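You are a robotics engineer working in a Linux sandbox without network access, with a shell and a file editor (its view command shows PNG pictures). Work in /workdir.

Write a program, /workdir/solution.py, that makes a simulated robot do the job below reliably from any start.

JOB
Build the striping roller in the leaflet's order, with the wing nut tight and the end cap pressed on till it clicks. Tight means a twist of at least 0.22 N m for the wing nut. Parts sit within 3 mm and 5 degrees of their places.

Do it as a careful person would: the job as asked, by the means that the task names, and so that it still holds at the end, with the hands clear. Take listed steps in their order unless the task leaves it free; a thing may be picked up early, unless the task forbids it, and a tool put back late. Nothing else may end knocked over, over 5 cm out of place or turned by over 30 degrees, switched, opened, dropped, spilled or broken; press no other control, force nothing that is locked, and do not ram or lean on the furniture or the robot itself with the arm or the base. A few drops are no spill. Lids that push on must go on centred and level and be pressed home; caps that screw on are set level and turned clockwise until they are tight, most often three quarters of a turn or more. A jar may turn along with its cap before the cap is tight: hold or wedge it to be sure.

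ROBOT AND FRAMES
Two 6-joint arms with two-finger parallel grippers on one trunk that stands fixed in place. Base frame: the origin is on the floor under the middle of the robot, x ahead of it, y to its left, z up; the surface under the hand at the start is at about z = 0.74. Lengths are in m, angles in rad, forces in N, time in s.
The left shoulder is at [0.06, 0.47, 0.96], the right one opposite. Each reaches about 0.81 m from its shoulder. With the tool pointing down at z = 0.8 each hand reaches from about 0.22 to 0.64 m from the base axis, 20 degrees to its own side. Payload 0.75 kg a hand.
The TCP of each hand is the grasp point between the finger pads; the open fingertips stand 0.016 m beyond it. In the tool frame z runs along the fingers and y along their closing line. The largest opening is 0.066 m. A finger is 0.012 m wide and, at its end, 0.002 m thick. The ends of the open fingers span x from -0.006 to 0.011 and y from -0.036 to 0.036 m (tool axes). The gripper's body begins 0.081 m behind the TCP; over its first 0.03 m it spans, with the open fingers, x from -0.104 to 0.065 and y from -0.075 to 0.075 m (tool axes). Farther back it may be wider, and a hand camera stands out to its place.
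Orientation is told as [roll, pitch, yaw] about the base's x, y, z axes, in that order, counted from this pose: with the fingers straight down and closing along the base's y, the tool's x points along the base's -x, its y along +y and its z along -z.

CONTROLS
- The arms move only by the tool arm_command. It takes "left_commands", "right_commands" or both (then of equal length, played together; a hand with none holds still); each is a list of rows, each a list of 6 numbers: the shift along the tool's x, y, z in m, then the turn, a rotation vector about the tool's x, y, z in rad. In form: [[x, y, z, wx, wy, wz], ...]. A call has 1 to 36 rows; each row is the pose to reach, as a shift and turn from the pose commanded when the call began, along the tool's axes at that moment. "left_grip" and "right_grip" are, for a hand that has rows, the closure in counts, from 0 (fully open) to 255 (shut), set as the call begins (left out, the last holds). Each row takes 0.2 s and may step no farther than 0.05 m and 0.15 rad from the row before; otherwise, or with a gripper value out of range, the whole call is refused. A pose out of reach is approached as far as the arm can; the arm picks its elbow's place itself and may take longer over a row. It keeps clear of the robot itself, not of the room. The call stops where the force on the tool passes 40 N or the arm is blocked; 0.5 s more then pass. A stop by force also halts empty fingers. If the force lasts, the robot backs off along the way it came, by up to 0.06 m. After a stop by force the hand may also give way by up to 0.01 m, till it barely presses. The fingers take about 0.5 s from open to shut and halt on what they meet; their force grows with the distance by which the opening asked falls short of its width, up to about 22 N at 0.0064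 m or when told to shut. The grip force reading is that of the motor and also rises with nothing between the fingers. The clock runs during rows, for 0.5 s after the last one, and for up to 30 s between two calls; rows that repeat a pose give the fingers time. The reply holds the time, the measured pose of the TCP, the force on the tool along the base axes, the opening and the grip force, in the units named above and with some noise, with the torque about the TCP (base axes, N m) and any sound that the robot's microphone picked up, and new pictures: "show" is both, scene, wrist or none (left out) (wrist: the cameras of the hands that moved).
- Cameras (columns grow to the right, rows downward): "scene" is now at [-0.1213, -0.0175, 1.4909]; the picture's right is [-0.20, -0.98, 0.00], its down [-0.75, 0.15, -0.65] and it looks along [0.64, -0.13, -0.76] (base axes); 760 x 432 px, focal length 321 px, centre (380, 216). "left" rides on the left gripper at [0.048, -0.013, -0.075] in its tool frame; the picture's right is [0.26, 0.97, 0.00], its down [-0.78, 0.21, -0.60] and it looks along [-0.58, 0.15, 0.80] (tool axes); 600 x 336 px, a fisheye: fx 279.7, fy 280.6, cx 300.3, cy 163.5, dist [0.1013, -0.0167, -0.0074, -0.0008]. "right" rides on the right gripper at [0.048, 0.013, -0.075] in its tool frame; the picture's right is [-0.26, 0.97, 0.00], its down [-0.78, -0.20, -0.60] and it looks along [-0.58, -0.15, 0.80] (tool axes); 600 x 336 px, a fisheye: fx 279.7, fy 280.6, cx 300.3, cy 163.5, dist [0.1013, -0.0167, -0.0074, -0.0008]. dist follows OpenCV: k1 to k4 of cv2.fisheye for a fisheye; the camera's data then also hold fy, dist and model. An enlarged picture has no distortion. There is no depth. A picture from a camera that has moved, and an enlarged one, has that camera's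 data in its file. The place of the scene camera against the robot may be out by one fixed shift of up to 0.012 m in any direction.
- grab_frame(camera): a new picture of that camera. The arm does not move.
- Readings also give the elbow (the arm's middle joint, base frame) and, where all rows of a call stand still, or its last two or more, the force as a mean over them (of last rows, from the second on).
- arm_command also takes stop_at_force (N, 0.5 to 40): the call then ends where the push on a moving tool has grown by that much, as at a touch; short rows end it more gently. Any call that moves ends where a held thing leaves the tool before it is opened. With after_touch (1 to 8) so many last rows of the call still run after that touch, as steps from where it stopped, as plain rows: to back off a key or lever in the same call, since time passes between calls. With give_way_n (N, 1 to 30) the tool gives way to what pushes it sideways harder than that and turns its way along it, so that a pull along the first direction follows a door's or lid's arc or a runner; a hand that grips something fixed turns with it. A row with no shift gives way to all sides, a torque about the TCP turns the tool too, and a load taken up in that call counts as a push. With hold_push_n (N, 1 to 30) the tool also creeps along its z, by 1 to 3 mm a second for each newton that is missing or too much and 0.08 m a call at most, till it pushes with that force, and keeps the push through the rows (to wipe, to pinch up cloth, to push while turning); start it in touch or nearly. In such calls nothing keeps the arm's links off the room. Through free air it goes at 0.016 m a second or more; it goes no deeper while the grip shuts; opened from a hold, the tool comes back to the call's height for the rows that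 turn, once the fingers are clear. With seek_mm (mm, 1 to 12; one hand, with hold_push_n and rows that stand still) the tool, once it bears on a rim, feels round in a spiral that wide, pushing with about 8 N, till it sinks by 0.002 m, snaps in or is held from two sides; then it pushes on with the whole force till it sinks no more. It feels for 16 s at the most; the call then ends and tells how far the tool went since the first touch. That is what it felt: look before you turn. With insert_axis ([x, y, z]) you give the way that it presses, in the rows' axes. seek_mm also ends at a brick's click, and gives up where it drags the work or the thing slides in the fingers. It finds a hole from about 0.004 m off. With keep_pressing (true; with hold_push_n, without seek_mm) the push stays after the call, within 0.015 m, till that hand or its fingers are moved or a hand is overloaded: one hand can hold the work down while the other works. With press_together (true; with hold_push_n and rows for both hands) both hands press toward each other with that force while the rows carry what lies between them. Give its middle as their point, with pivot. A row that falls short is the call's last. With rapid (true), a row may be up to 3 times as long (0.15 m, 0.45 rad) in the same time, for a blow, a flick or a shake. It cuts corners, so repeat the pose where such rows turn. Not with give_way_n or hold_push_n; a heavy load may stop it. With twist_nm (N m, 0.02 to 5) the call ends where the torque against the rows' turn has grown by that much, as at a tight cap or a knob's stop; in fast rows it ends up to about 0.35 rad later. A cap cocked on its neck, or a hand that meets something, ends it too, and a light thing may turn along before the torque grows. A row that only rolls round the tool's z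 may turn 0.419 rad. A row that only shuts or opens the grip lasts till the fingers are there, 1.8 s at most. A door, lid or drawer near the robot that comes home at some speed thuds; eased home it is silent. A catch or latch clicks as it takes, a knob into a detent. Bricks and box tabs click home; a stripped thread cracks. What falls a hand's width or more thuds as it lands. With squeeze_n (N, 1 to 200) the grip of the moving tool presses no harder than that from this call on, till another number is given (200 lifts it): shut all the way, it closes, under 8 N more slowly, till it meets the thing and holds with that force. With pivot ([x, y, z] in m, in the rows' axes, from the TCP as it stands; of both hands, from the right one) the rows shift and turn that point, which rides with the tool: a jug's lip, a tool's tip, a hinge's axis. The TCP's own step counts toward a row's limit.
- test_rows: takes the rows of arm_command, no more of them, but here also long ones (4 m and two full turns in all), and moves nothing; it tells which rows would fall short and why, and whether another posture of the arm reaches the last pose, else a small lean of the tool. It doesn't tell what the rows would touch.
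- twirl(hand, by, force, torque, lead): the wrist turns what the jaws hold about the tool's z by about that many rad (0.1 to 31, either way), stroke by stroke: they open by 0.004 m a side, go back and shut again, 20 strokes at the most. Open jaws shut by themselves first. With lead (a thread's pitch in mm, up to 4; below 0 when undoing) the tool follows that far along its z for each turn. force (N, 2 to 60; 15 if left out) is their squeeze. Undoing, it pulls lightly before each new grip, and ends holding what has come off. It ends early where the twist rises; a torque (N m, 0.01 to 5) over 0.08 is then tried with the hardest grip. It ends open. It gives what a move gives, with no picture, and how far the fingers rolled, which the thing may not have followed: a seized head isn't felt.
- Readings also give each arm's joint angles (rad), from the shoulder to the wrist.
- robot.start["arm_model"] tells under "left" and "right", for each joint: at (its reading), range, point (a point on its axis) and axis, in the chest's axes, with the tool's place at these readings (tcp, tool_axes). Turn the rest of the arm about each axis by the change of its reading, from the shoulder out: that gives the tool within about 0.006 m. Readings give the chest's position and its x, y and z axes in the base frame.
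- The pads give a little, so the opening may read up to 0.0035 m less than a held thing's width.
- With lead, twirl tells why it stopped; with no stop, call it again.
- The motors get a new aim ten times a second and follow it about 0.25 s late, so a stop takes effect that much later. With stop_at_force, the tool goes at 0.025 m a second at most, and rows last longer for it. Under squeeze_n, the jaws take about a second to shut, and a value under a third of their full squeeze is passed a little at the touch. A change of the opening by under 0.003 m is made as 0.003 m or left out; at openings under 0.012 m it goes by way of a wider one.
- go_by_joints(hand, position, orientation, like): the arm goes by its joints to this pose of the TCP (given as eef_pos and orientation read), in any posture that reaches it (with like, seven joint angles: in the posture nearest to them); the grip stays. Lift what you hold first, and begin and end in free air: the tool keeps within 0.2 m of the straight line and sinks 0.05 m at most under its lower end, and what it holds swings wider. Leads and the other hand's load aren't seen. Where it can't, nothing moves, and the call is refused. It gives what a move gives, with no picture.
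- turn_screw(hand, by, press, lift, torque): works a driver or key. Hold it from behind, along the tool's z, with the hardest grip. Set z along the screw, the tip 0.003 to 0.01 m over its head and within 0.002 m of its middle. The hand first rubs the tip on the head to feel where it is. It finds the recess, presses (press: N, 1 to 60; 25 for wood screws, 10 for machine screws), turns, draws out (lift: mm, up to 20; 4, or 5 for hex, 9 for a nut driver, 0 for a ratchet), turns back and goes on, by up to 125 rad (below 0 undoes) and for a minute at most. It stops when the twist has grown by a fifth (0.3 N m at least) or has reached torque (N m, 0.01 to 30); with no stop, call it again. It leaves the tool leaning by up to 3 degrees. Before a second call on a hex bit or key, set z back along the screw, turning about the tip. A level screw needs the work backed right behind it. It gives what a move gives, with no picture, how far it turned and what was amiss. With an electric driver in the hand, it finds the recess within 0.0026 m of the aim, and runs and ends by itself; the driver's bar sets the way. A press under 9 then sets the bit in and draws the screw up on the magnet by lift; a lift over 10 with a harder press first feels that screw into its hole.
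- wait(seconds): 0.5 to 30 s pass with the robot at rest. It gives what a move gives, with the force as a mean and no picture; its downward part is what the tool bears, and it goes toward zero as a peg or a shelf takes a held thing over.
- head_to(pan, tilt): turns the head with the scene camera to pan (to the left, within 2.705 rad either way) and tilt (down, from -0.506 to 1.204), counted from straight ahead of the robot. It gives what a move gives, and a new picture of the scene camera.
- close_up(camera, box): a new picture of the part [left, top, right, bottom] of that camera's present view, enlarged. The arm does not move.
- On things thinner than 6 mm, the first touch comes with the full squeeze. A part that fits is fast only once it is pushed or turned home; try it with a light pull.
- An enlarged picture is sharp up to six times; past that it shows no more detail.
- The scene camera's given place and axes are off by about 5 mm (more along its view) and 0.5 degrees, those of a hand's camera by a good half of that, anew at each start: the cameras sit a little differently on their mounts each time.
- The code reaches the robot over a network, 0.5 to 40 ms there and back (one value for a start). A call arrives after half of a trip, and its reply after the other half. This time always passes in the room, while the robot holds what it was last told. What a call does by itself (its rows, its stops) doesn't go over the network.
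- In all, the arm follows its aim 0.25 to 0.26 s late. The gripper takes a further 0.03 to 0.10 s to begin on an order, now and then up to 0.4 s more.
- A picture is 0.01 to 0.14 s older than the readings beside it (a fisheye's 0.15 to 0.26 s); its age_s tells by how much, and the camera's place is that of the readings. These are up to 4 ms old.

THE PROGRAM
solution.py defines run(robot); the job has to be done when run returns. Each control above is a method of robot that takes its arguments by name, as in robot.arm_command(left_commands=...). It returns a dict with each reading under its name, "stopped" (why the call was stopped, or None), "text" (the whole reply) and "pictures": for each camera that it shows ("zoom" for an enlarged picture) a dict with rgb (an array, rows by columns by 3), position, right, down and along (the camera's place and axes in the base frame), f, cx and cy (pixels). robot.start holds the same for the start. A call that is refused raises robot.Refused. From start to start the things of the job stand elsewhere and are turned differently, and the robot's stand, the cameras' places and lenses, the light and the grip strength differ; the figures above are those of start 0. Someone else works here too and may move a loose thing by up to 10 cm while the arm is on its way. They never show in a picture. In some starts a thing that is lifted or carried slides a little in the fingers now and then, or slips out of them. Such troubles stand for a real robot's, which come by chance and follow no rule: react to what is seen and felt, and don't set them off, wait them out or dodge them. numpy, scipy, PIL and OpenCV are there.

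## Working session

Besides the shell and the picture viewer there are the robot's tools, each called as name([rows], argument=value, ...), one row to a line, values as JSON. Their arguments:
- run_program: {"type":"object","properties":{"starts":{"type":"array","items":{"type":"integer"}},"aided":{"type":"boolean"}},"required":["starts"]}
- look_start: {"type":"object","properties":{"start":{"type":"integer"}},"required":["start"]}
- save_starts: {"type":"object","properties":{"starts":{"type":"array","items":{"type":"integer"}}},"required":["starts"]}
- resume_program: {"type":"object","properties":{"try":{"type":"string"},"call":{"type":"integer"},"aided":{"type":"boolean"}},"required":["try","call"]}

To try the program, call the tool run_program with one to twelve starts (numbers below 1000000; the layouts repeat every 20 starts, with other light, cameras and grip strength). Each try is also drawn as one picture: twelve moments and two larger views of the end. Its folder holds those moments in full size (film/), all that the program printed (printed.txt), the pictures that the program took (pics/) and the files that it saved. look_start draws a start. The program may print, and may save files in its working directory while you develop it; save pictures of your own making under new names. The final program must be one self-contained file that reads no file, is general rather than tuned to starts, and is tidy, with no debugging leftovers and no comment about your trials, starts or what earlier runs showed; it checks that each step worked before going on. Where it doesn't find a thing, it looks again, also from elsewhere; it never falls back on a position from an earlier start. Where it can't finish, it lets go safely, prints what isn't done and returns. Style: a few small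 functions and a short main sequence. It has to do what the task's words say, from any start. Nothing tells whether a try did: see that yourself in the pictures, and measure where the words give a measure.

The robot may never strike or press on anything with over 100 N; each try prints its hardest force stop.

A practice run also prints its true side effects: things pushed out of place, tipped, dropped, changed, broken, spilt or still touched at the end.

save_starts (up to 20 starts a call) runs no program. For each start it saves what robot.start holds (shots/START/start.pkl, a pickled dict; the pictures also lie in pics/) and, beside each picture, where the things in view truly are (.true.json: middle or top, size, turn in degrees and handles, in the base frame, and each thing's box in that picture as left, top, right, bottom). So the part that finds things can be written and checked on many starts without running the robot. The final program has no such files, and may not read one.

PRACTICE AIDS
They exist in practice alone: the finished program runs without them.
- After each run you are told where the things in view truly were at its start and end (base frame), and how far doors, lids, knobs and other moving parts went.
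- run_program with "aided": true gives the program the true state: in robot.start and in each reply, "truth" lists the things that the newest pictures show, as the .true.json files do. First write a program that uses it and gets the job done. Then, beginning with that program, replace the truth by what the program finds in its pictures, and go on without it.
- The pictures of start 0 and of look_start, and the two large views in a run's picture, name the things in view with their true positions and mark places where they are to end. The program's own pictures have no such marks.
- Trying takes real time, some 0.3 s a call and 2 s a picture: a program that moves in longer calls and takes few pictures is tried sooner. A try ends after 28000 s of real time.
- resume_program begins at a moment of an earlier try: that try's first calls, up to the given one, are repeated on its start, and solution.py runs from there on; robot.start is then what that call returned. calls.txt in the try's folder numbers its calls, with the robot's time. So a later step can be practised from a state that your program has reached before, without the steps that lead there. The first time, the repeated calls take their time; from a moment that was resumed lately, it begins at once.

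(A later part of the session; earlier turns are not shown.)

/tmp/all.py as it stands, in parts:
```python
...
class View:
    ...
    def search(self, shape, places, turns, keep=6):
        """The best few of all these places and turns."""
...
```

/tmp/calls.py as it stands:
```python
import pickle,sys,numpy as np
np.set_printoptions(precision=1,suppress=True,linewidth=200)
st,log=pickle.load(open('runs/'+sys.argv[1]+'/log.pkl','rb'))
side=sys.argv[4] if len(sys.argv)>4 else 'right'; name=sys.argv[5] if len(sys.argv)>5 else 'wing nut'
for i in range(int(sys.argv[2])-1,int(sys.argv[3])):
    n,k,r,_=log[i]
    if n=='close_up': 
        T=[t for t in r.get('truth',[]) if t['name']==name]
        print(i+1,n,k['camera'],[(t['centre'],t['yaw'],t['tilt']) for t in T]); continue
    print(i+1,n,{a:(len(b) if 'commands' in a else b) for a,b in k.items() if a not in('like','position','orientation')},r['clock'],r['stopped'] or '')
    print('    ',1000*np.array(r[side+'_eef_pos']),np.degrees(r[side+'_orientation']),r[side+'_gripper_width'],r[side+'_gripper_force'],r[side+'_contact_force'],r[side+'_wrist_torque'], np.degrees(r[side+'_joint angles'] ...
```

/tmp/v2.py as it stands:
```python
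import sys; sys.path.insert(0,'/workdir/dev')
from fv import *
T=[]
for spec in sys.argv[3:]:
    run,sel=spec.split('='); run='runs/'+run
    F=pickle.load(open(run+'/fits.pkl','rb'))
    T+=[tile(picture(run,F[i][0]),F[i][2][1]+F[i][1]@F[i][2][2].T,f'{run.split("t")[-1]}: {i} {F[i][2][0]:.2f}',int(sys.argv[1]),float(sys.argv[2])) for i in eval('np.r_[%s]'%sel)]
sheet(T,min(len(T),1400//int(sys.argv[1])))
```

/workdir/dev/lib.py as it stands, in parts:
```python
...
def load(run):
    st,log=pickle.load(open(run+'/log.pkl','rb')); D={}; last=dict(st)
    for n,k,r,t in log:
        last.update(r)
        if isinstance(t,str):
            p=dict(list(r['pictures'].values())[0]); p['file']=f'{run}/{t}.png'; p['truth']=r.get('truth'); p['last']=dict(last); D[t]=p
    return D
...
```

```bash
cd /workdir; grep -n "" runs/041_start44/log.txt | tail -45 | cut -c1-250; cat dev/fv.py
```

```text
219:  #968 t1168 choose f292 [] wing nut right [ 0.3666 -0.002 ] 0.62 room 75.1 tilt 45 1
220:  #971 t1173 first_look f292 [0.78] [-17.1, 12.2, -10.0] [-0.0593  0.0756  0.9954]
221:  #981 t1185 check_load f296 [0.67] 0.0158 [1.4, 0.5, 1.6] ([0.368, 0.003, 0.81], 1, 75.0)
222:  #981 t1185 pick f292  [0.51, 0.63, 0.78, 0.79, 0.79, 0.8, 0.67]
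223:  #985 t1191 check_load f297 [0.67] 0.0158 [1.0, 0.4, 2.1] ([0.603, -0.036, 0.966], 3, 60.0)
224:  #987 t1194 axle_in f298 [0.6] [-0.5, 0.8, -3.3]
225:  #990 t1196 gauge f299 [0.64, 0.91, 0.67] e [1.3, -1.7] gap 13.6 lean [1.1, -0.1] ([0.602, -0.039, 0.948], 0, 62.0)
226:  #1006 t1208 gauge f302 [0.66, 0.77, 0.7] e [1.0, 0.9] gap 1.1 lean [-0.1, 0.0] ([0.605, -0.042, 0.936], 0, 62.0)
227:  #1022 t1224 gauge f305 [0.66, 0.89, 0.71] e [0.3, 0.4] gap 2.3 lean [-0.8, -0.2] ([0.604, -0.04, 0.934], 0, 63.0)
228:  #1030 t1230 gauge f308 [0.65, 0.75, 0.65] e [-0.2, 0.5] gap -10.7 lean [0.9, 0.1] ([0.605, -0.04, 0.922], 0, 62.0)
229:  #1034 t1237 start_nut f311 [] [9.7, 7.3, -2.6]
230:  #1037 t1240 depth_on_axle f311 [] 18.1 27.0 ([0.605, -0.04, 0.916], 0, 75.0)
231:POINT tighten #1037 t1240
232:  #1042 t1248 see_nut f311 [0.5, 0.52, 0.77, 0.62] [0.5, 2.5, 4.4] tip [0.4, 0.5, 24.2] wings 41 gap 7.1 ([0.605, -0.04, 0.916], 0, 75.0)
233:  #1043 t1250 sweep f315 [] 0 -> 0 0.066 [-6.5, -6.2, 0.7] [0.12, 0.01, 0.01]
234:  #1044 t1250 see_nut f315 [0.35, 0.49, 0.73, 0.69] [1.9, -0.8, 3.9] tip [-0.4, 7.5, 11.9] wings 40 gap 7.0 ([0.605, -0.04, 0.916], 0, 75.0)
235:  #1045 t1252 sweep f319 [] 0 -> -38 0.066 [-8.2, -10.7, 1.2] [0.13, 0.02, 0.17]
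236:  #1047 t1252 see_nut HITCH the wing nut is not seen on the axle fits 319 [0.3, 0.23, 0.28, 0.28, 0.26, 0.35]
237:  #1051 t1260 recover f328 [] right
238:  #1055 t1266 see_nut f328 [0.49, 0.51, 0.75, 0.64] [0.4, 3.0, 4.3] tip [-0.1, -0.4, 20.0] wings 41 gap 7.1 ([0.605, -0.04, 0.916], 0, 75.0)
239:  #1056 t1268 sweep f332 [] 0 -> 0 0.066 [-7.2, -7.9, 0.0] [0.19, -0.05, 0.0]
240:  #1057 t1268 see_nut f332 [0.32, 0.51, 0.73, 0.7] [2.5, -1.5, 3.8] tip [-1.4, 8.7, 11.3] wings 41 gap 7.0 ([0.605, -0.04, 0.916], 0, 75.0)
241:  #1058 t1270 sweep f336 [] 0 -> -38 0.066 [-7.0, -8.7, 0.8] [0.17, 0.0, 0.11]
242:  #1060 t1270 see_nut HITCH the wing nut is not seen on the axle fits 336 [0.33, 0.28, 0.28, 0.27, 0.32, 0.32]
243:  #1064 t1278 recover f345 [] right
244:  #1068 t1284 see_nut f345 [0.32, 0.3, 0.76, 0.62] [-0.1, 2.8, 2.0] tip [0.5, 0.1, 24.1] wings 41 gap 7.0 ([0.605, -0.04, 0.916], 0, 75.0)
245:  #1069 t1286 sweep f349 [] 0 -> 0 0.066 [-8.1, -7.8, -0.1] [0.15, -0.11, 0.01]
246:  #1070 t1286 see_nut f349 [0.32, 0.47, 0.7, 0.69] [2.6, -0.6, 6.5] tip [-1.8, 7.5, 9.2] wings 40 gap 7.1 ([0.605, -0.04, 0.916], 0, 75.0)
247:  #1071 t1288 sweep f353 [] 0 -> -38 0.066 [-8.3, -12.1, 0.7] [0.15, 0.04, 0.12]
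248:  #1073 t1288 see_nut HITCH the wing nut is not seen on the axle fits 353 [0.31, 0.26, 0.27, 0.33, 0.31, 0.36]
249:  #1077 t1296 recover f362 [] right
250:  #1081 t1302 see_nut f362 [0.26, 0.35, 0.76, 0.55] [0.0, 2.2, 4.1] tip [1.1, 0.6, 26.4] wings 41 gap 7.0 ([0.605, -0.04, 0.916], 0, 75.0)
251:  #1082 t1304 sweep f366 [] 0 -> 0 0.066 [-7.5, -8.3, -0.1] [0.15, -0.1, 0.04]
252:  #1083 t1304 see_nut f366 [0.48, 0.54, 0.73, 0.7] [2.3, -0.7, 4.0] tip [-0.9, 5.3, 10.9] wings 40 gap 7.1 ([0.605, -0.04, 0.916], 0, 75.0)
253:  #1084 t1306 sweep f370 [] 0 -> -38 0.066 [-7.0, -9.6, 0.2] [0.17, 0.03, 0.14]
254:  #1086 t1306 see_nut HITCH the wing nut is not seen on the axle fits 370 [0.33, 0.27, 0.24, 0.32, 0.29, 0.25]
255:  #1090 t1314 recover f379 [] right
256:  #1094 t1320 see_nut f379 [0.39, 0.48, 0.74, 0.63] [0.3, 2.9, 4.4] tip [0.1, 1.2, 21.0] wings 41 gap 7.1 ([0.605, -0.04, 0.916], 0, 75.0)
257:  #1095 t1321 sweep f383 [] 0 -> 0 0.066 [-8.0, -7.5, -0.1] [0.16, -0.06, 0.06]
258:  #1096 t1321 see_nut f383 [0.54, 0.48, 0.74, 0.69] [1.7, -1.1, 3.5] tip [-0.8, 5.9, 12.0] wings 40 gap 7.1 ([0.605, -0.04, 0.916], 0, 75.0)
259:  #1097 t1324 sweep f387 [] 0 -> -38 0.066 [-8.7, -11.6, -0.1] [0.13, 0.01, 0.09]
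260:  #1099 t1324 see_nut HITCH the wing nut is not seen on the axle fits 387 [0.3, 0.27, 0.28, 0.25, 0.3, 0.26]
261:  #1103 t1332 recover f396 [] right
262:  #1104 t1333 recover f396 [] left
263:  #1105 t1334 recover f396 [] right
"""python3 dev/fv.py RUN 'sel' [size] [pad] : sheet of fits -> /tmp/sheet.png"""
import sys, pickle, glob, json, os, numpy as np, cv2
def load_lib():
    g = {}
    exec(''.join(open(f).read() for f in sorted(glob.glob('/workdir/src/*.py'))), g); return g
import functools
@functools.lru_cache(None)
def logs(run): return pickle.load(open(run + '/log.pkl', 'rb'))
@functools.lru_cache(None)
def index(run):
    st, log = logs(run)
    files = [f for f in sorted(glob.glob(run + '/pics/*.png'), key=lambda f: int(os.path.basename(f).split('_')[0])) if '/000_' not in f]
    calls = [(i + 1, p) for i, (n, k, r, t) in enumerate(log) for p in r['pictures'].values()]
    if len(files) != len(calls): print('pics', len(files), len(calls))
    return {n: dict(p, file=f) for (n, p), f in zip(calls, files)}
def picture(run, n):
    p = dict(index(run)[n]); f = p['file']; p['position'] = np.array(p['position']); p['rgb'] = cv2.imread(f)[..., ::-1].copy(); return p
def pix(p, pts):
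    d = (pts - p['position']) @ np.array([p['right'], p['down'], p['along']]).T
    return np.array([p['cx'], p['cy']]) + p['f'] * d[:, :2] / d[:, 2:]
def tile(p, pts, label, size, pad, dots=True):
    u = pix(p, pts); c = (u.max(0) + u.min(0)) / 2; h = np.ptp(u, axis=0).max() / 2 * pad; s = size / 2 / h
    im = cv2.warpAffine(p['rgb'], np.array([[s, 0, size / 2 - s * c[0]], [0, s, size / 2 - s * c[1]]]), (size, size), flags=cv2.INTER_AREA if s < 1 else cv2.INTER_LINEAR)
    if dots:
        for q in (u - c) * s + size / 2: cv2.circle(im, (int(q[0] * 4), int(q[1] * 4)), 3, (255, 0, 255), -1, cv2.LINE_AA, 2)
    cv2.putText(im, label, (3, 12), 0, 0.42, (0, 0, 0), 3); cv2.putText(im, label, (3, 12), 0, 0.42, (255, 255, 0), 1); return im
def sheet(tiles, cols, out='/tmp/sheet.png'):
    tiles = tiles + [0 * tiles[0]] * (-len(tiles) % cols)
    cv2.imwrite(out, np.vstack([np.hstack(tiles[i:i + cols]) for i in range(0, len(tiles), cols)])[..., ::-1])
if __name__ == '__main__':
    run = sys.argv[1]; F = pickle.load(open(run + '/fits.pkl', 'rb')); sel = eval('np.r_[%s]' % sys.argv[2])
    size = int(sys.argv[3]) if len(sys.argv) > 3 else 230; pad = float(sys.argv[4]) if len(sys.argv) > 4 else 1.8
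    T = [tile(picture(run, F[i][0]), F[i][2][1] + F[i][1] @ F[i][2][2].T, f'{i} #{F[i][0]} {F[i][2][0]:.2f}', size, pad) for i in sel if i < len(F)]
    sheet(T, min(len(T), 1400 // size))
```

```bash
cd /workdir; python3 /tmp/v2.py 340 2.2 041_start44=313,317,319,321,323,325,327; python3 /tmp/calls.py 041_start44 1040 1048 | cut -c1-250
```

```text
1040 arm_command {'right_commands': 5} 1247.0 
     [598.2 -28.1 962.6] [ -0.3 -49.8  39.7] 0.066 0.0 [9.6, 8.7, -0.8] [-0.09, 0.09, 0.0] [39.4 42.9  0.  56.3 -0.1 31.1 -0.2]
1041 arm_command {'right_commands': 4} 1248.3 
     [595.6 -33.3 939.5] [ -0.1 -50.1  39.2] 0.066 0.0 [3.2, 2.7, 1.6] [-0.07, 0.17, -0.01] [39.2 42.6  0.  61.5 -0.4 25.9  0.3]
1042 close_up right [([0.605, -0.04, 0.916], 75.0, 0)]
1043 arm_command {'right_commands': 3} 1249.8 
     [591.5 -25.8 931.4] [-12.2 -47.6  48.8] 0.066 0.1 [-6.5, -6.2, 0.7] [0.12, 0.01, 0.01] [ 41.9  44.3   0.   59.1 -14.9  29.1   8.4]
1044 close_up right [([0.605, -0.04, 0.916], 75.0, 0)]
1045 arm_command {'right_commands': 6} 1251.8 
     [589.6 -25.7 929.4] [-12.2 -52.6  11.3] 0.066 0.0 [-8.2, -10.7, 1.2] [0.13, 0.02, 0.17] [ 51.   58.5   0.   34.9 -49.3  60.2  61. ]
1046 close_up right [([0.605, -0.04, 0.916], 75.0, 0)]
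1047 close_up right [([0.605, -0.04, 0.916], 75.0, 0)]
1048 arm_command {'right_grip': 0, 'right_commands': 4} 1253.9 
     [589.8 -26.3 929.4] [-12.2 -52.6  11. ] 0.066 0.0 [-7.5, -9.9, 0.5] [0.13, 0.01, 0.09] [ 51.   58.7   0.   34.6 -49.4  60.6  61.1]
```

View /tmp/sheet.png

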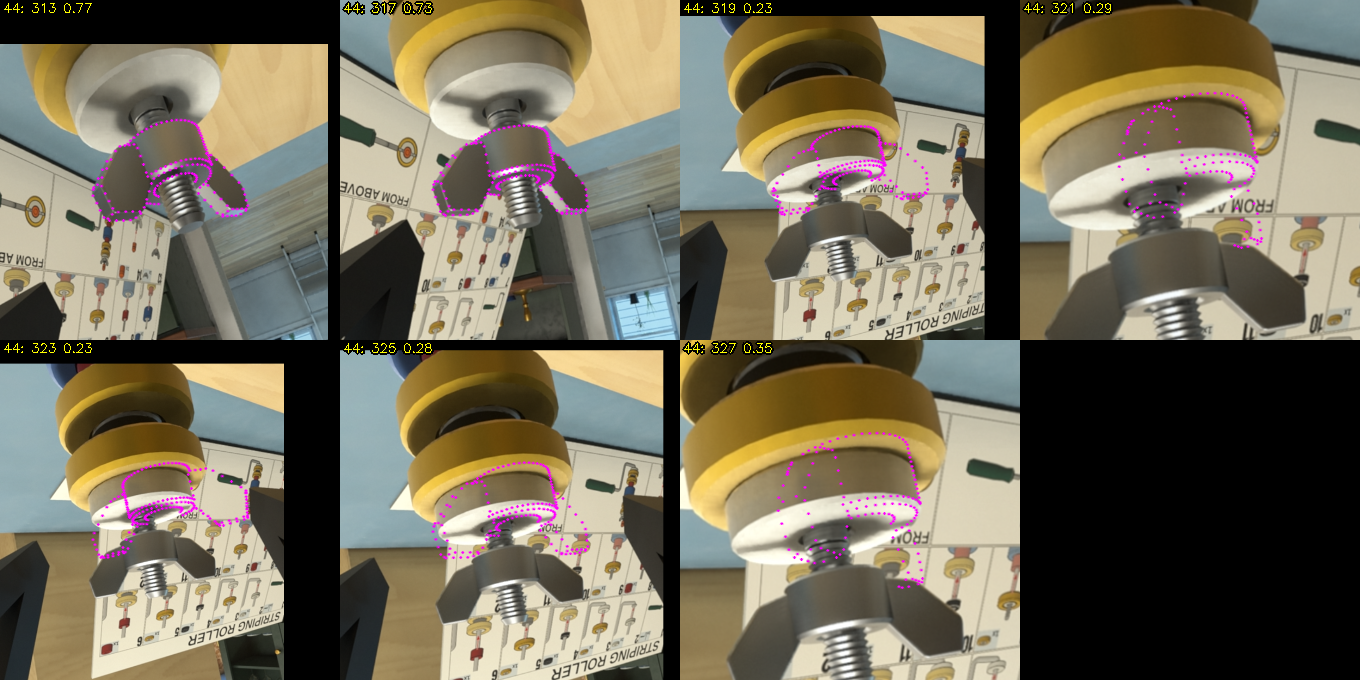

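```bash
cd /workdir; grep -h HITCH runs/0{35,36,37,38,39,40,41}_start*/log.txt | sed -E 's/^ *#[0-9]+ t[0-9]+ //; s/ fits .*//; s/[0-9.]+/N/g' | sort | uniq -c | sort -rn | cut -c1-200 | head -40; echo; grep -H "slipped" runs/*/log.txt | grep check_load | cut -c1-160
cat > /tmp/st3.py <<'E'
import re,glob,collections,numpy as np,sys
A=collections.defaultdict(list);G=collections.defaultdict(list); R=collections.defaultdict(list)
for f in sorted(glob.glob('/workdir/runs/%s_start*/log.txt'%sys.argv[1])):
    k=-1;name=None;prev='';n=0;ng=[]
    for l in open(f):
        if l.startswith('POINT'):
            if name and n: G[name].append(n); ng.append(n)
            k+=1;name='%02d %s'%(k,l[6:].split('#')[0]);n=0
        if ' axle_in ' in l and 'check_load' in prev: A[name].append(float(re.search(r'\[([\d.]+)\]',l)[1]))
        if ' gauge f' in l:
            n+=1; s=eval(re.search(r'(\[.*?\])',l)[1]); R[name].append(s[1] if len(s)==3 else -1)
        if '>>' not in l: prev=l
    print(f.split('/')[-2],ng+[n])
for k in A: print(k,A[k],'right',np.round(np.percentile(R[k],[0,5,20,50]),2))
E
python3 /tmp/st3.py 041
```

```text
     69 sweep HITCH stopped in row N (right hand): the held thing left the tool; the commanded pose is now the measured one
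     30 pick HITCH a move fell short
      9 pick HITCH stopped in row N (right hand): the force on the tool passed its limit at N N (the readings are from after the stop); the commanded pose is now the measured one
      8 see_nut HITCH the wing nut is not seen on the axle
      8 choose HITCH no wing nut was seen within reach
      8 choose HITCH no narrow ring was seen within reach
      7 check_load HITCH the wing nut has slipped
      6 pick HITCH the wing nut has slipped
      6 pick HITCH the long spacer was moved
      6 choose HITCH no end disc was seen within reach
      5 choose HITCH no wide ring was seen within reach
      3 stroke HITCH stopped in row N (right hand): the held thing left the tool; the commanded pose is now the measured one
      3 pick HITCH the wing nut was not found
      3 pick HITCH the narrow ring is no longer seen where it was
      3 first_look HITCH the wing nut was not found
      2 pick HITCH the wing nut is no longer seen where it was
      2 pick HITCH the narrow ring was moved
      1 put HITCH stopped in row N (left hand): the held thing left the tool; the commanded pose is now the measured one
      1 put HITCH a move fell short
      1 push HITCH stopped in row N (right hand): the force on the tool passed its limit at N N (the readings are from after the stop); the commanded pose is now the measured one
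      1 pick HITCH the short spacer was not found
      1 pick HITCH the end disc is no longer seen where it was
      1 pick HITCH stopped in row N (right hand): the held thing left the tool; the commanded pose is now the measured one
      1 gauge HITCH the end disc has slipped
      1 first_look HITCH the short spacer was not found
      1 check_load HITCH the end disc has slipped

runs/035_start10/log.txt:  #800 t1014 check_load HITCH the wing nut has slipped fits 285 [0.25, 0.42]
runs/035_start10/log.txt:  #861 t1106 check_load HITCH the wing nut has slipped fits 296 [0.36, 0.43]
runs/035_start10/log.txt:  #927 t1206 check_load HITCH the wing nut has slipped fits 309 [0.44, 0.45]
runs/035_start10/log.txt:  #990 t1303 check_load HITCH the wing nut has slipped fits 322 [0.22, 0.49]
runs/035_start10/log.txt:  #1052 t1397 check_load HITCH the wing nut has slipped fits 333 [0.48, 0.39]
runs/035_start11/log.txt:  #929 t1175 check_load HITCH the wing nut has slipped fits 307 [0.45, 0.35]
runs/037_start19/log.txt:  #154 t225 check_load HITCH the wing nut has slipped fits 45 [0.39, 0.45]
runs/041_start33/log.txt:  #864 t1035 check_load HITCH the end disc has slipped fits 274 [0.26, 0.34]
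041_start30 [3, 3, 3, 7, 3, 5, 4, 3, 10, 4, 6, 4, 4]
041_start31 [3, 3, 3, 7, 7, 6, 5, 3, 3, 4, 3, 7, 5]
041_start32 [6, 5, 6, 3, 5, 4, 5, 3, 6, 3, 3, 3, 6]
041_start33 [4, 4, 6, 4, 4, 3, 4, 5, 4, 4, 9]
041_start34 [3, 4, 6, 3, 3, 3, 6, 126]
041_start35 [4, 8, 3, 3, 4, 5, 3, 3, 3, 3, 3, 4, 3]
041_start36 [4, 5, 4, 3, 4, 3, 4, 3, 7, 3, 4, 10, 10]
041_start37 [3, 3, 3, 3, 3, 3, 4, 4, 3, 4, 3, 3, 5]
041_start38 [7, 3, 3, 7, 3, 3, 9, 6, 3, 5, 3, 4, 4]
041_start39 [4, 5, 3, 4, 4, 5, 5, 5, 8, 4, 8, 4, 9]
041_start40 [4, 5, 6, 3, 3, 3, 6, 4, 4, 4, 7, 7, 9]
041_start44 [5, 5, 5, 4, 7, 3, 6, 3, 3, 4, 5, 4, 0]
00 end disc  [0.68, 0.72, 0.64, 0.79, 0.77, 0.63, 0.75, 0.73, 0.69, 0.78, 0.7, 0.67] right [0.71 0.75 0.81 0.91]
01 narrow ring  [0.75, 0.71, 0.63, 0.74, 0.78, 0.63, 0.72, 0.74, 0.66, 0.74, 0.74, 0.64] right [0.78 0.85 0.89 0.96]
02 short spacer  [0.71, 0.73, 0.62, 0.78, 0.78, 0.64, 0.76, 0.77, 0.68, 0.74, 0.72, 0.72] right [-1.    0.74  0.83  0.9 ]
03 narrow ring  [0.76, 0.71, 0.63, 0.75, 0.77, 0.66, 0.73, 0.76, 0.67, 0.74, 0.69, 0.66] right [0.8  0.82 0.92 0.96]
04 long spacer  [0.71, 0.71, 0.65, 0.8, 0.8, 0.62, 0.76, 0.77, 0.68, 0.79, 0.79, 0.57] right [0.73 0.74 0.85 0.92]
05 wide ring  [0.65, 0.7, 0.64, 0.76, 0.79, 0.65, 0.75, 0.71, 0.68, 0.75, 0.71, 0.54] right [0.76 0.78 0.82 0.96]
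06 long spacer  [0.7, 0.72, 0.64, 0.79, 0.8, 0.68, 0.78, 0.74, 0.71, 0.73, 0.72, 0.73] right [0.72 0.74 0.85 0.92]
07 narrow ring  [0.78, 0.71, 0.64, 0.75, 0.34, 0.34, 0.32, 0.33, 0.31, 0.33, 0.31, 0.64, 0.74, 0.78, 0.68, 0.73, 0.72, 0.67] right [0.76 0.8  0.83 0.86]
08 short spacer  [0.68, 0.71, 0.66, 0.79, 0.65, 0.73, 0.76, 0.66, 0.7, 0.77, 0.69] right [0.74 0.82 0.87 0.92]
09 narrow ring  [0.7, 0.73, 0.63, 0.74, 0.63, 0.74, 0.75, 0.68, 0.78, 0.78, 0.52] right [0.76 0.82 0.88 0.91]
10 end disc  [0.64, 0.65, 0.6, 0.8, 0.39, 0.63, 0.69, 0.68, 0.76, 0.74, 0.74, 0.76] right [0.27 0.39 0.81 0.88]
11 wing nut  [0.67, 0.7, 0.61, 0.56, 0.69, 0.69, 0.7, 0.72, 0.72, 0.6] right [0.73 0.75 0.78 0.82]
13 end cap  [0.83, 0.74, 0.74, 0.62, 0.69, 0.67, 0.72, 0.58, 0.74] right [-1.    0.59  0.74  0.82]grep: runs/036_start*/log.txt: No such file or directory
```

```bash
cd /workdir; grep -H -B4 -A6 "robot's body\|from this posture" runs/041_start{30,39,44,35}/log.txt | grep -v "gauge\|axle_in\|depth_on" | cut -c10-300 | head -90
```

```text
start30/log.txt-POINT long spacer #438 t548
start30/log.txt-  #441 t555 choose f143 [] long spacer right [ 0.2876 -0.0653] 0.83 room 113.9 tilt 45 7
start30/log.txt-  #444 t561 first_look f143 [0.66] [-10.5, 3.8, 3.1] [-0.0378 -0.0045  0.9993]
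start30/log.txt:   >> 449 None ["right hand out of reach, approached as far as the arm can: row 2 (row 2: the arm would meet the robot's body; short by 0.005 m and 0.0 rad)"] [-1.3, -3.9, 4.4] [-0.15, 0.07, 0.02]
start30/log.txt-  #449 t565 pick HITCH a move fell short fits 143 [0.66, 0.8, 0.76]
start30/log.txt-  #450 t566 recover f146 [] left
start30/log.txt-  #455 t575 recover f146 [] right
start30/log.txt-  #462 t580 choose f146 [] long spacer left [ 0.2875 -0.063 ] 0.83 room 129.3 tilt 45 7
start30/log.txt-  #465 t586 first_look f146 [0.81] [0.9, -9.0, -2.7] [ 0.0033 -0.0101  0.9999]
start30/log.txt-  #476 t598 check_load f150 [0.78] 0.0215 [0.3, -0.6, 1.5] ([0.29, -0.068, 0.809], 0, -134.0)

start39/log.txt-POINT long spacer #374 t472
start39/log.txt-  #377 t479 choose f112 [] long spacer right [ 0.2916 -0.0732] 0.84 room 7.2 tilt 45 10
start39/log.txt-  #380 t485 first_look f112 [0.64] [-17.2, 12.2, 0.1] [-0.0071  0.0158  0.9999]
start39/log.txt:   >> 385 None ["right hand out of reach, approached as far as the arm can: row 1 (row 1: the arm would meet the robot's body; short by 0.008 m and 0.0 rad)"] [-1.4, -2.9, 3.9] [-0.2, 0.08, 0.02]
start39/log.txt-  #385 t489 pick HITCH a move fell short fits 112 [0.64, 0.72, 0.72]
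start39/log.txt-  #386 t490 recover f115 [] left
start39/log.txt-  #391 t499 recover f115 [] right
start39/log.txt-  #392 t499 choose f115 [] long spacer left [ 0.3391 -0.0277] 0.86 room 12.2 tilt 45 10
start39/log.txt-  #395 t505 first_look f115 [0.81] [-0.1, 1.9, 0.2] [-0.0644 -0.0281  0.9975]
start39/log.txt-  #406 t516 check_load f119 [0.8] 0.0218 [1.1, -0.6, 4.3] ([0.337, -0.024, 0.81], 0, -134.0)

start39/log.txt-  #406 t516 free_spot f120 [] [0.446 0.012] [35.0, 20.4]
start39/log.txt-  #417 t531 put f120 [] [2.4, -1.5, -1.0]
start39/log.txt-  #420 t536 choose f120 [] long spacer right [ 0.2916 -0.0732] 0.84 room 7.2 tilt 45 10
start39/log.txt-  #423 t542 first_look f120 [0.64] [-16.9, 12.5, 0.3] [-0.0055  0.0141  0.9999]
start39/log.txt:   >> 428 None ["right hand out of reach, approached as far as the arm can: row 1 (row 1: the arm would meet the robot's body; short by 0.007 m and 0.0 rad)"] [-1.0, -3.2, 3.5] [-0.16, 0.08, 0.05]
start39/log.txt-  #428 t546 pick HITCH a move fell short fits 120 [0.64, 0.6, 0.75]
start39/log.txt-  #429 t548 recover f123 [] left
start39/log.txt-  #434 t556 recover f123 [] right
start39/log.txt-  #435 t556 choose f123 [] long spacer right [0.4479 0.0099] 0.88 room 19.8 tilt 45 10
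start39/log.txt-  #438 t562 first_look f123 [0.65] [-11.2, 10.2, -1.3] [-0.0221  0.0272  0.9994]
start39/log.txt-  #447 t571 check_load f127 [0.73] 0.0226 [0.5, 0.1, 1.9] ([0.447, 0.011, 0.811], 1, -120.0)

start39/log.txt-POINT long spacer #552 t687
start39/log.txt-  #555 t694 choose f166 [] long spacer right [ 0.2916 -0.0732] 0.84 room 117.3 tilt 45 8
start39/log.txt-  #558 t699 first_look f166 [0.63] [-17.5, 11.9, 0.5] [-0.0057  0.0149  0.9999]
start39/log.txt:   >> 563 None ["right hand out of reach, approached as far as the arm can: row 1 (row 1: the arm would meet the robot's body; short by 0.008 m and 0.0 rad)"] [-2.7, -3.0, 3.5] [-0.14, 0.07, 0.02]
start39/log.txt-  #563 t704 pick HITCH a move fell short fits 166 [0.63, 0.71, 0.75]
start39/log.txt-  #564 t705 recover f169 [] left
start39/log.txt-  #569 t714 recover f169 [] right
start39/log.txt-  #576 t719 choose f169 [] long spacer left [ 0.2913 -0.0712] 0.84 room 132.9 tilt 45 8
start39/log.txt-  #579 t725 first_look f169 [0.8] [1.4, -0.9, -0.6] [-0.0671 -0.0214  0.9975]
start39/log.txt-  #590 t736 check_load f173 [0.81] 0.0211 [1.7, -0.5, 4.9] ([0.288, -0.072, 0.809], 1, -135.0)

start44/log.txt-POINT long spacer #493 t584
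start44/log.txt-  #496 t591 choose f160 [] long spacer right [ 0.2837 -0.0732] 0.83 room 117.0 tilt 45 6
start44/log.txt-  #499 t596 first_look f160 [0.64] [-19.8, 6.2, -6.1] [-0.0344  0.0781  0.9964]
start44/log.txt:   >> 502 None ["right hand out of reach, approached as far as the arm can: row 1 (row 1: the arm would meet the robot's body; short by 0.006 m and 0.0 rad)"] [-2.6, -4.1, 3.4] [-0.12, 0.09, -0.06]
start44/log.txt-  #502 t599 pick HITCH a move fell short fits 160 [0.64, 0.79]
start44/log.txt-  #503 t601 recover f162 [] left
start44/log.txt-  #508 t609 recover f162 [] right
start44/log.txt-  #515 t614 choose f162 [] long spacer left [ 0.2855 -0.0715] 0.83 room 131.4 tilt 45 6
start44/log.txt-  #518 t620 first_look f162 [0.79] [3.6, 0.1, -5.6] [-0.0662 -0.0495  0.9966]
start44/log.txt-  #528 t630 check_load f166 [0.78] 0.0214 [1.3, -0.7, 3.9] ([0.289, -0.073, 0.81], 0, -135.0)

start35/log.txt-POINT short spacer #586 t699
start35/log.txt-  #590 t707 choose f190 [] short spacer left [0.6315 0.2723] 0.89 room 51.2 tilt 45 4
start35/log.txt-  #593 t712 first_look f190 [0.68] [7.0, 4.8, -10.7] [0.0582 0.0123 0.9982]
start35/log.txt:   >> 594 None ["left hand out of reach, approached as far as the arm can: row 3 (row 3: the arm can't take that pose from this posture; short by 0.025 m and 0.035 rad)"] [4.7, 1.0, 0.0] [-0.04, -0.05, 0.03]
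start35/log.txt-  #594 t714 pick HITCH a move fell short fits 190 [0.68]
start35/log.txt-  #599 t722 recover f191 [] left
start35/log.txt-  #600 t723 recover f191 [] right
start35/log.txt-  #607 t728 choose f191 [] short spacer left [0.4863 0.1271] 0.52 room 10.1 tilt 45 4
start35/log.txt-  #611 t733 first_look HITCH the short spacer was not found fits 191 [0.3, 0.41]
start35/log.txt-  #611 t733 pick HITCH the short spacer was not found fits 191 [0.3, 0.41]
```

```bash
cd /workdir; python3 /tmp/calls.py 041_start35 591 596 left "short spacer" | cut -c1-220;  python3 /tmp/calls.py 041_start33 183 190 left "short spacer" | cut -c1-220; python3 - <<'E'
import pickle,numpy as np
np.set_printoptions(precision=4,suppress=True)
for r,n in (('041_start35',594),('041_start33',186)):
    st,log=pickle.load(open('/workdir/runs/%s/log.pkl'%r,'rb'))
    print(np.array(log[n-1][1]['left_commands'])); print(log[n-1][2]['text'][:600])
print(st['arm_model']['left'])
E
```

```text
591 arm_command {'left_commands': 9} 709.8 
     [572.8 292.3 973.7] [  0.5 -44.9 -19.3] 0.066 0.0 [-6.4, 2.8, -0.7] [-0.06, 0.01, 0.03] [ 19.3  13.5   0.  100.6  -1.5  21.    1.4]
592 arm_command {'left_commands': 8} 712.2 
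     [572.9 295.8 829.5] [  0.3 -45.  -18.9] 0.066 0.1 [1.4, -0.1, 1.9] [0.08, 0.18, -0.04] [ 18.8  29.3   0.  108.5   5.1  -2.7  -5.2]
593 close_up left [([0.605, -0.039, 0.787], -168.0, 0), ([0.636, 0.276, 0.756], -135.0, 0)]
594 arm_command {'left_commands': 7} 713.8 
     [590.3 292.3 819.5] [ -0.7 -44.2 -17.4] 0.066 0.0 [-7.7, 1.3, 1.7] [-0.1, -0.18, 0.04] [ 18.6  32.9   0.  103.5   8.8  -0.5  -8. ]
595 arm_command {'left_grip': 0, 'left_commands': 4} 715.1 
     [591.  292.3 819. ] [ -0.7 -44.2 -17.4] 0.066 0.0 [-6.5, 1.4, 2.2] [-0.07, -0.16, 0.03] [ 18.6  33.    0.  103.3   8.6  -0.5  -7.8]
596 arm_command {'left_commands': 3} 716.4 
     [564.7 301.5 854.8] [ -1.1 -43.7 -17.1] 0.066 0.1 [6.8, -2.3, -4.3] [-0.06, -0.16, 0.04] [ 18.4  24.5   0.  109.6   4.3   2.2  -3.4]
183 arm_command {'left_grip': 255, 'left_commands': 4} 225.2 
     [588.4 239.1 777.7] [ -1.8 -46.5 -21. ] 0.0213 24.4 [1.8, 0.1, 0.5] [0.0, -0.07, -0.03] [23.7 41.   0.  99.6  1.6 -7.2  0.2]
184 arm_command {'left_commands': 6} 226.9 
     [586.9 240.8 826.6] [ -1.9 -46.6 -21. ] 0.0213 24.1 [6.8, -2.9, -5.2] [-0.09, -0.11, 0.02] [ 23.5  34.    0.  100.9  -2.   -1.5   3.6]
185 close_up left [([0.589, 0.232, 0.806], -137.0, 1), ([0.636, 0.276, 0.756], -135.0, 0)]
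186 arm_command {'left_commands': 9} 229.4 
     [476.   53.8 823.4] [ -2.1 -46.7 -42.2] 0.0213 24.0 [-5.0, 5.0, 2.3] [-0.1, -0.18, -0.01] [45.  36.2  0.  97.2  7.2 -0.1 -5.2]
187 arm_command {'left_commands': 3} 230.7 
     [455.9  73.1 857.3] [ -2.2 -45.8 -42.2] 0.0213 23.8 [6.1, -5.8, -5.9] [-0.13, -0.13, 0.03] [ 45.   28.1   0.  103.7   5.7   2.4  -3.8]
188 go_by_joints {'hand': 'left'} 231.5 
     [433.7  93.7 887.5] [ -0.1 -46.5 -45.1] 0.0213 24.2 [5.9, -4.4, -3.4] [0.06, 0.13, 0.0] [ 45.1  20.    0.  110.9   2.6   2.7  -2.6]
189 arm_command {'left_commands': 7} 233.5 
     [432.9  92.7 971.2] [  0.  -46.7 -45.3] 0.0213 23.8 [2.4, -0.3, -5.0] [-0.16, -0.08, 0.03] [ 45.4  11.2   0.  105.4  -0.2  16.8   0.2]
190 arm_command {'left_commands': 9} 235.8 
     [588.4 240.6 970.5] [  0.1 -46.4 -23.5] 0.0213 24.0 [-6.4, 2.7, -0.2] [0.01, 0.17, 0.01] [23.5 19.2  0.  93.5 -0.3 20.9  0.2]
[[-0.0046  0.003  -0.0037 -0.007  -0.0076 -0.0015]
 [-0.0117  0.0044  0.0192 -0.0056  0.0098 -0.0214]
 [-0.0188  0.0057  0.0421 -0.0073  0.0264 -0.0389]
 [-0.023   0.0066  0.0558 -0.0084  0.0363 -0.0493]
 [-0.0252  0.007   0.0626 -0.009   0.0413 -0.0545]
 [-0.0259  0.0071  0.0649 -0.0092  0.0429 -0.0562]
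 [-0.0259  0.0071  0.0649 -0.0092  0.0429 -0.0562]]
clock: 713.8
left_eef_pos: [0.5903, 0.2923, 0.8195]
left_orientation: [-0.013, -0.772, -0.304]
left_contact_force: [-7.7, 1.3, 1.7]
left_wrist_torque: [-0.1, -0.18, 0.04]
left_gripper_width: 0.066
left_gripper_force: 0.0
left_joint angles: [0.325, 0.574, 0.0, 1.806, 0.154, -0.009, -0.14]
left_elbow: [0.262, 0.4019, 1.18]
left hand out of reach, approached as far as the arm can: row 3 (row 3: the arm can't take that pose from this posture; short by 0.025 m and 0.035 rad)
right_eef_pos: [0.4169, -0.4402, 0.9987]
right_orientation: [0.0, -0.784, 0.084]
right_contact_force: [4.7, 1.0, 0.0]
right_w
[[ 0.0066 -0.0454 -0.0046  0.0596 -0.0019  0.0521]
 [ 0.0114 -0.0883 -0.0086  0.1161  0.0004  0.1017]
 [ 0.0264 -0.1309 -0.0036  0.1699  0.0247  0.153 ]
 [ 0.031  -0.1738 -0.0078  0.2248  0.0262  0.2021]
 [ 0.0355 -0.2167 -0.012   0.2782  0.0275  0.2499]
 [ 0.0382 -0.2424 -0.0146  0.3094  0.0282  0.2778]
 [ 0.0396 -0.2553 -0.0159  0.3247  0.0286  0.2915]
 [ 0.04   -0.2596 -0.0163  0.3298  0.0287  0.296 ]
 [ 0.04   -0.2596 -0.0163  0.3298  0.0287  0.296 ]]
clock: 229.4
left_eef_pos: [0.476, 0.0538, 0.8234]
left_orientation: [-0.037, -0.815, -0.737]
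left_contact_force: [-5.0, 5.0, 2.3]
left_wrist_torque: [-0.1, -0.18, -0.01]
left_gripper_width: 0.0213
left_gripper_force: 24.0
left_joint angles: [0.785, 0.632, 0.0, 1.696, 0.126, -0.002, -0.091]
left_elbow: [0.219, 0.311, 1.1669]
left hand out of reach, approached as far as the arm can: row 6 (row 6: the arm can't take that pose from this posture; short by 0.027 m and 0.035 rad)
right_eef_pos: [0.418, -0.441, 0.9998]
right_orientation: [-0.004, -0.786, 0.084]
right_contact_force: [2.1, 0.3, -1.0]
r
{'at': [0.68207, 0.01815, 0.00017, 1.64043, 0.00017, 1.49924, 0.67963], 'range': [[-3.05433, 3.05433], [-1.81514, 1.22173], [0.0, 0.0], [0.03491, 3.10669], [-3.05433, 3.05433], [-1.8326, 2.19911], [-3.05433, 3.05433]], 'point': [[0.06, 0.47, -0.0481], [0.06, 0.47, 0.0], [0.06, 0.47, 0.0], [0.1104, 0.429, 0.2989], [0.2651, 0.3034, 0.2813], [0.3424, 0.2406, 0.2726], [0.3411, 0.2417, 0.1679]], 'axis': [[0.0, 0.0, -1.0], [0.6305, 0.7762, 0.0], [0.0, 0.0, 0.0], [0.6305, 0.7762, 0.0], [-0.7732, 0.628, 0.0876], [0.6304, 0.7762, -0.0001], [0.0126, -0.0101, 0.9999]], 'slides': [False, False, False, False, False, False, False], 'tcp': [0.34, 0.2426, 0.0729], 'tool_axes': [[-0.9999, 0.0016, 0.0118], [0.0017, 0.9999, 0.01], [-0.0118, 0.0101, -0.9999]]}
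```

```bash
cd /workdir; grep -B5 -A8 "pick HITCH stopped in row . (right hand): the held" runs/041_start38/log.txt | cut -c1-260; grep -l "put HITCH stopped" runs/*/log.txt;  grep -h -B5 -A8 "put HITCH stopped in row . (left hand): the held" runs/*/log.txt | cut -c1-260
```

```text
  #894 t1089 free_spot f289 [] [0.374 0.   ] [35.8, 68.9]
  #904 t1107 put f289 [] [1.5, 0.1, 4.0]
  #907 t1114 choose f289 [] wing nut right [0.3785 0.002 ] 0.73 room 64.8 tilt 45 1
  #910 t1119 first_look f289 [0.71] [6.1, -3.8, -10.6] [0.031  0.0177 0.9994]
   >> 920 stopped in row 6 (right hand): the held thing left the tool; the commanded pose is now the measured one ['stopped in row 6 (right hand): the held thing left the tool; the commanded pose is now the measured one'] [0.6, -0.4, -1.1] [0.05, 0.02, 0.02]
  #920 t1132 pick HITCH stopped in row 6 (right hand): the held thing left the tool; the commanded pose is now the measured one fits 289 [0.71, 0.7, 0.72, 0.74, 0.74]
  #921 t1133 recover f294 [] left
  #926 t1142 recover f294 [] right
  #933 t1147 choose f294 [] wing nut right [ 0.3804 -0.0022] 0.74 room 66.4 tilt 5 1
  #936 t1153 first_look f294 [0.67] [0.0, -0.8, -3.7] [0.06   0.0198 0.998 ]
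  #946 t1166 check_load f298 [0.66] 0.0168 [-3.6, -0.8, 2.5] ([0.381, 0.008, 0.813], 4, 76.0)
  #946 t1166 pick f294  [0.74, 0.74, 0.67, 0.67, 0.68, 0.67, 0.66]
  #946 t1166 free_spot f299 [] [ 0.398 -0.024] [50.9, 63.6]
  #957 t1181 put f299 [] [6.3, -3.2, 1.9]
runs/033_start1/log.txt
runs/033_start5/log.txt
runs/037_start19/log.txt
  #177 t260 first_look f47 [0.76] [11.0, 0.2, 0.4] [-0.0586 -0.0394  0.9975]
  #188 t273 check_load f51 [0.72] 0.0156 [1.6, -0.8, 2.9] ([0.494, 0.011, 0.81], 0, 112.0)
  #188 t273 pick f47  [0.39, 0.45, 0.76, 0.79, 0.76, 0.8, 0.72]
  #188 t273 free_spot f52 [] [0.386 0.024] [8.3, 17.5]
   >> 189 stopped in row 6 (left hand): the held thing left the tool; the commanded pose is now the measured one ['stopped in row 6 (left hand): the held thing left the tool; the commanded pose is now the measured one'] [-0.2, 0.1, 0.7] [0.02, -0.01, 0.02]
  #189 t276 put HITCH stopped in row 6 (left hand): the held thing left the tool; the commanded pose is now the measured one fits 52 []
  #194 t285 recover f52 [] left
  #195 t286 recover f52 [] right
  #202 t291 choose f52 [] wing nut left [0.5808 0.2224] 0.58 room 9.4 11
  #206 t296 first_look HITCH the wing nut was not found fits 52 [0.34, 0.37]
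  #206 t296 pick HITCH the wing nut was not found fits 52 [0.34, 0.37]
  #211 t312 recover f54 [] left
  #212 t313 recover f54 [] right
  #220 t320 choose f54 [] wing nut left [0.6268 0.2681] 0.58 room 12.1 12
```

```bash
cd /workdir; python3 /tmp/calls.py 041_start38 915 926 right "wing nut" | cut -c1-220;  python3 /tmp/calls.py 037_start19 186 192 left "wing nut" | cut -c1-220; grep -h -B3 -A4 "put HITCH stopped" runs/033_start{1,5}/log.txt | cut -c1-220; grep -h "wing nut" runs/037_start19/printed.txt | head
```

```text
915 arm_command {'right_commands': 5} 1126.6 
     [372.5   1.1 778.4] [  2.6 -42.3  52.6] 0.0655 0.1 [-1.1, -1.7, 2.1] [-0.18, 0.05, 0.04] [ 56.4  39.3   0.  100.2  -1.6  -1.9   4.4]
916 close_up right [([0.373, 0.011, 0.76], 66.0, 0)]
917 arm_command {'right_commands': 5} 1128.2 
     [377.8  -0.2 765.8] [  2.5 -42.6  52.2] 0.0655 0.1 [-3.4, -3.8, 4.8] [-0.16, 0.05, -0.08] [55.9 41.4  0.  99.6 -1.  -3.5  3.6]
918 close_up right [([0.373, 0.011, 0.76], 66.0, 0)]
919 arm_command {'right_grip': 255, 'right_commands': 4} 1130.1 
     [384.5  -4.3 765.7] [  2.6 -42.6  51.2] 0.0157 33.6 [-2.3, -3.2, 3.4] [-0.06, 0.04, -0.05] [55.1 41.4  0.  99.5  0.  -3.6  2.8]
920 arm_command {'right_commands': 6} 1132.1 stopped in row 6 (right hand): the held thing left the tool; the commanded pose is now the measured one
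     [386.   -5.9 815.4] [  2.6 -42.5  51.1] 0.0 25.6 [0.6, -0.4, -1.1] [0.05, 0.02, 0.02] [ 54.9  34.4   0.  100.2   1.5   2.9   1.2]
921 arm_command {'left_grip': 0, 'left_commands': 4} 1133.4 
     [386.   -5.9 815.4] [  2.6 -42.5  51.1] 0.0 26.0 [0.1, -0.8, -0.2] [0.06, 0.0, -0.02] [ 54.9  34.4   0.  100.2   1.5   2.9   1.2]
922 arm_command {'right_grip': 0, 'right_commands': 4} 1135.1 
     [385.8  -6.  815.2] [  2.6 -42.4  51.1] 0.0658 0.1 [0.8, 0.1, 1.7] [-0.12, 0.14, -0.07] [ 54.9  34.4   0.  100.2   1.1   2.9   1.7]
923 arm_command {'right_commands': 3} 1136.2 
     [369.9 -30.7 852.3] [  2.4 -42.1  50.9] 0.0658 0.0 [3.8, 6.2, -4.5] [0.13, -0.12, 0.07] [ 54.9  25.7   0.  107.1  -3.6   5.1   6.6]
924 go_by_joints {'hand': 'right'} 1137.1 
     [353.2 -54.2 883. ] [  0.2 -42.9  54.4] 0.0658 0.0 [3.1, 5.8, -3.4] [0.11, -0.1, 0.0] [ 54.8  17.7   0.  113.7  -0.5   5.8   0.8]
925 arm_command {'right_commands': 7} 1139.0 
     [354.1 -54.4 972.6] [ -0.1 -44.9  55.1] 0.0658 0.2 [0.0, 1.5, -4.8] [0.12, -0.13, 0.01] [ 54.6   7.9   0.  108.8   0.9  18.4  -1.2]
926 arm_command {'right_commands': 14} 1142.3 
     [ 421.  -440.5  999. ] [ -0.2 -44.8   5.2] 0.0658 0.2 [-2.7, 0.5, -2.7] [-0.02, -0.18, 0.0] [  4.6 -21.2   0.  134.9   0.5  21.6  -1. ]
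186 arm_command {'left_grip': 255, 'left_commands': 4} 271.6 
     [491.2  12.6 774.2] [  5.9 -45.3 -55. ] 0.0156 33.0 [6.0, -6.8, 0.1] [0.11, 0.02, -0.06] [46.7 48.3  0.  83.8  1.1  2.3 -7. ]
187 arm_command {'left_commands': 5} 273.2 
     [491.6  12.1 823.3] [  5.8 -45.  -55. ] 0.0156 33.1 [5.0, -6.1, -5.1] [-0.14, -0.13, 0.01] [46.7 42.3  0.  84.2  0.8  8.2 -6.8]
188 close_up left [([0.494, 0.011, 0.81], 112.0, 0)]
189 arm_command {'left_commands': 6} 276.1 stopped in row 6 (left hand): the held thing left the tool; the commanded pose is now the measured one
     [393.1  26.  825.2] [  6.1 -45.4 -61.7] 0.0 25.0 [0.8, 1.1, 0.3] [0.03, 0.01, -0.04] [ 53.2  31.6   0.  105.5   3.6  -2.7  -9.5]
190 arm_command {'left_grip': 0, 'left_commands': 4} 277.8 
     [392.6  26.3 824.7] [  6.  -45.1 -61.5] 0.0655 0.1 [0.8, 0.3, 0.0] [0.13, 0.07, -0.01] [ 53.2  31.6   0.  105.5   2.8  -2.4  -8.7]
191 arm_command {'left_commands': 3} 278.9 
     [375.2  49.4 865.3] [  6.1 -45.1 -61.8] 0.0655 0.0 [4.1, -5.5, -3.9] [-0.17, -0.11, 0.04] [ 53.2  22.2   0.  112.1   4.5   0.4 -10.6]
192 go_by_joints {'hand': 'left'} 279.8 
     [357.5  72.  896.7] [  0.  -45.7 -53.5] 0.0655 0.1 [4.2, -5.4, -4.3] [-0.15, -0.12, 0.07] [ 53.1  14.1   0.  117.8   5.1   2.5  -5.3]
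  #68 t91 push f26 [] [ -3.   4. -40.] [ 0.6034 -0.049   0.9364] [6.8, 4.8, 29.6]
  #73 t99 recover f26 [] left
   >> 76 stopped in row 6 (right hand): the arm was blocked; the commanded pose is now the measured one ['stops so far: 1', 'stopped in row 6 (right hand): the arm was blocked; the commanded pose is now the measured one'
  #76 t103 put HITCH stopped in row 6 (right hand): the arm was blocked; the commanded pose is now the measured one fits 26 []
  #76 t103 recover HITCH stopped in row 6 (right hand): the arm was blocked; the commanded pose is now the measured one fits 26 []
   >> 77 None ['stops so far: 1'] [4.9, 2.2, -0.2] [0.15, -0.06, 0.05]
  #77 t104 recover f26 [] left
   >> 78 None ['stops so far: 1'] [-1.2, -2.7, -2.7] [-0.14, 0.12, 0.02]
   >> 79 None ['stops so far: 1'] [9.6, 9.3, 14.4] [-0.1, -0.09, 0.04]
   >> 80 stopped in row 7 (right hand): the arm was blocked; the commanded pose is now the measured one ['stops so far: 2', 'stopped in row 7 (right hand): the arm was blocked; the commanded pose is now the measured one'
  #80 t108 put HITCH stopped in row 7 (right hand): the arm was blocked; the commanded pose is now the measured one fits 26 []
  #80 t108 recover HITCH stopped in row 7 (right hand): the arm was blocked; the commanded pose is now the measured one fits 26 []
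--
  #98 t129 push f42 [] [  0.  -0. -40.] [ 0.5997 -0.0456  0.9114] [4.1, 4.0, 23.4]
  #103 t137 recover f42 [] left
   >> 106 stopped in row 5 (right hand): the held thing left the tool; the commanded pose is now the measured one ['heard: thud', 'stopped in row 5 (right hand): the held thing left the tool; the commanded pose is now th
  #106 t141 put HITCH stopped in row 5 (right hand): the held thing left the tool; the commanded pose is now the measured one fits 42 []
  #106 t141 recover HITCH stopped in row 5 (right hand): the held thing left the tool; the commanded pose is now the measured one fits 42 []
  #107 t142 recover f42 [] left
  #111 t151 recover f42 [] right
```

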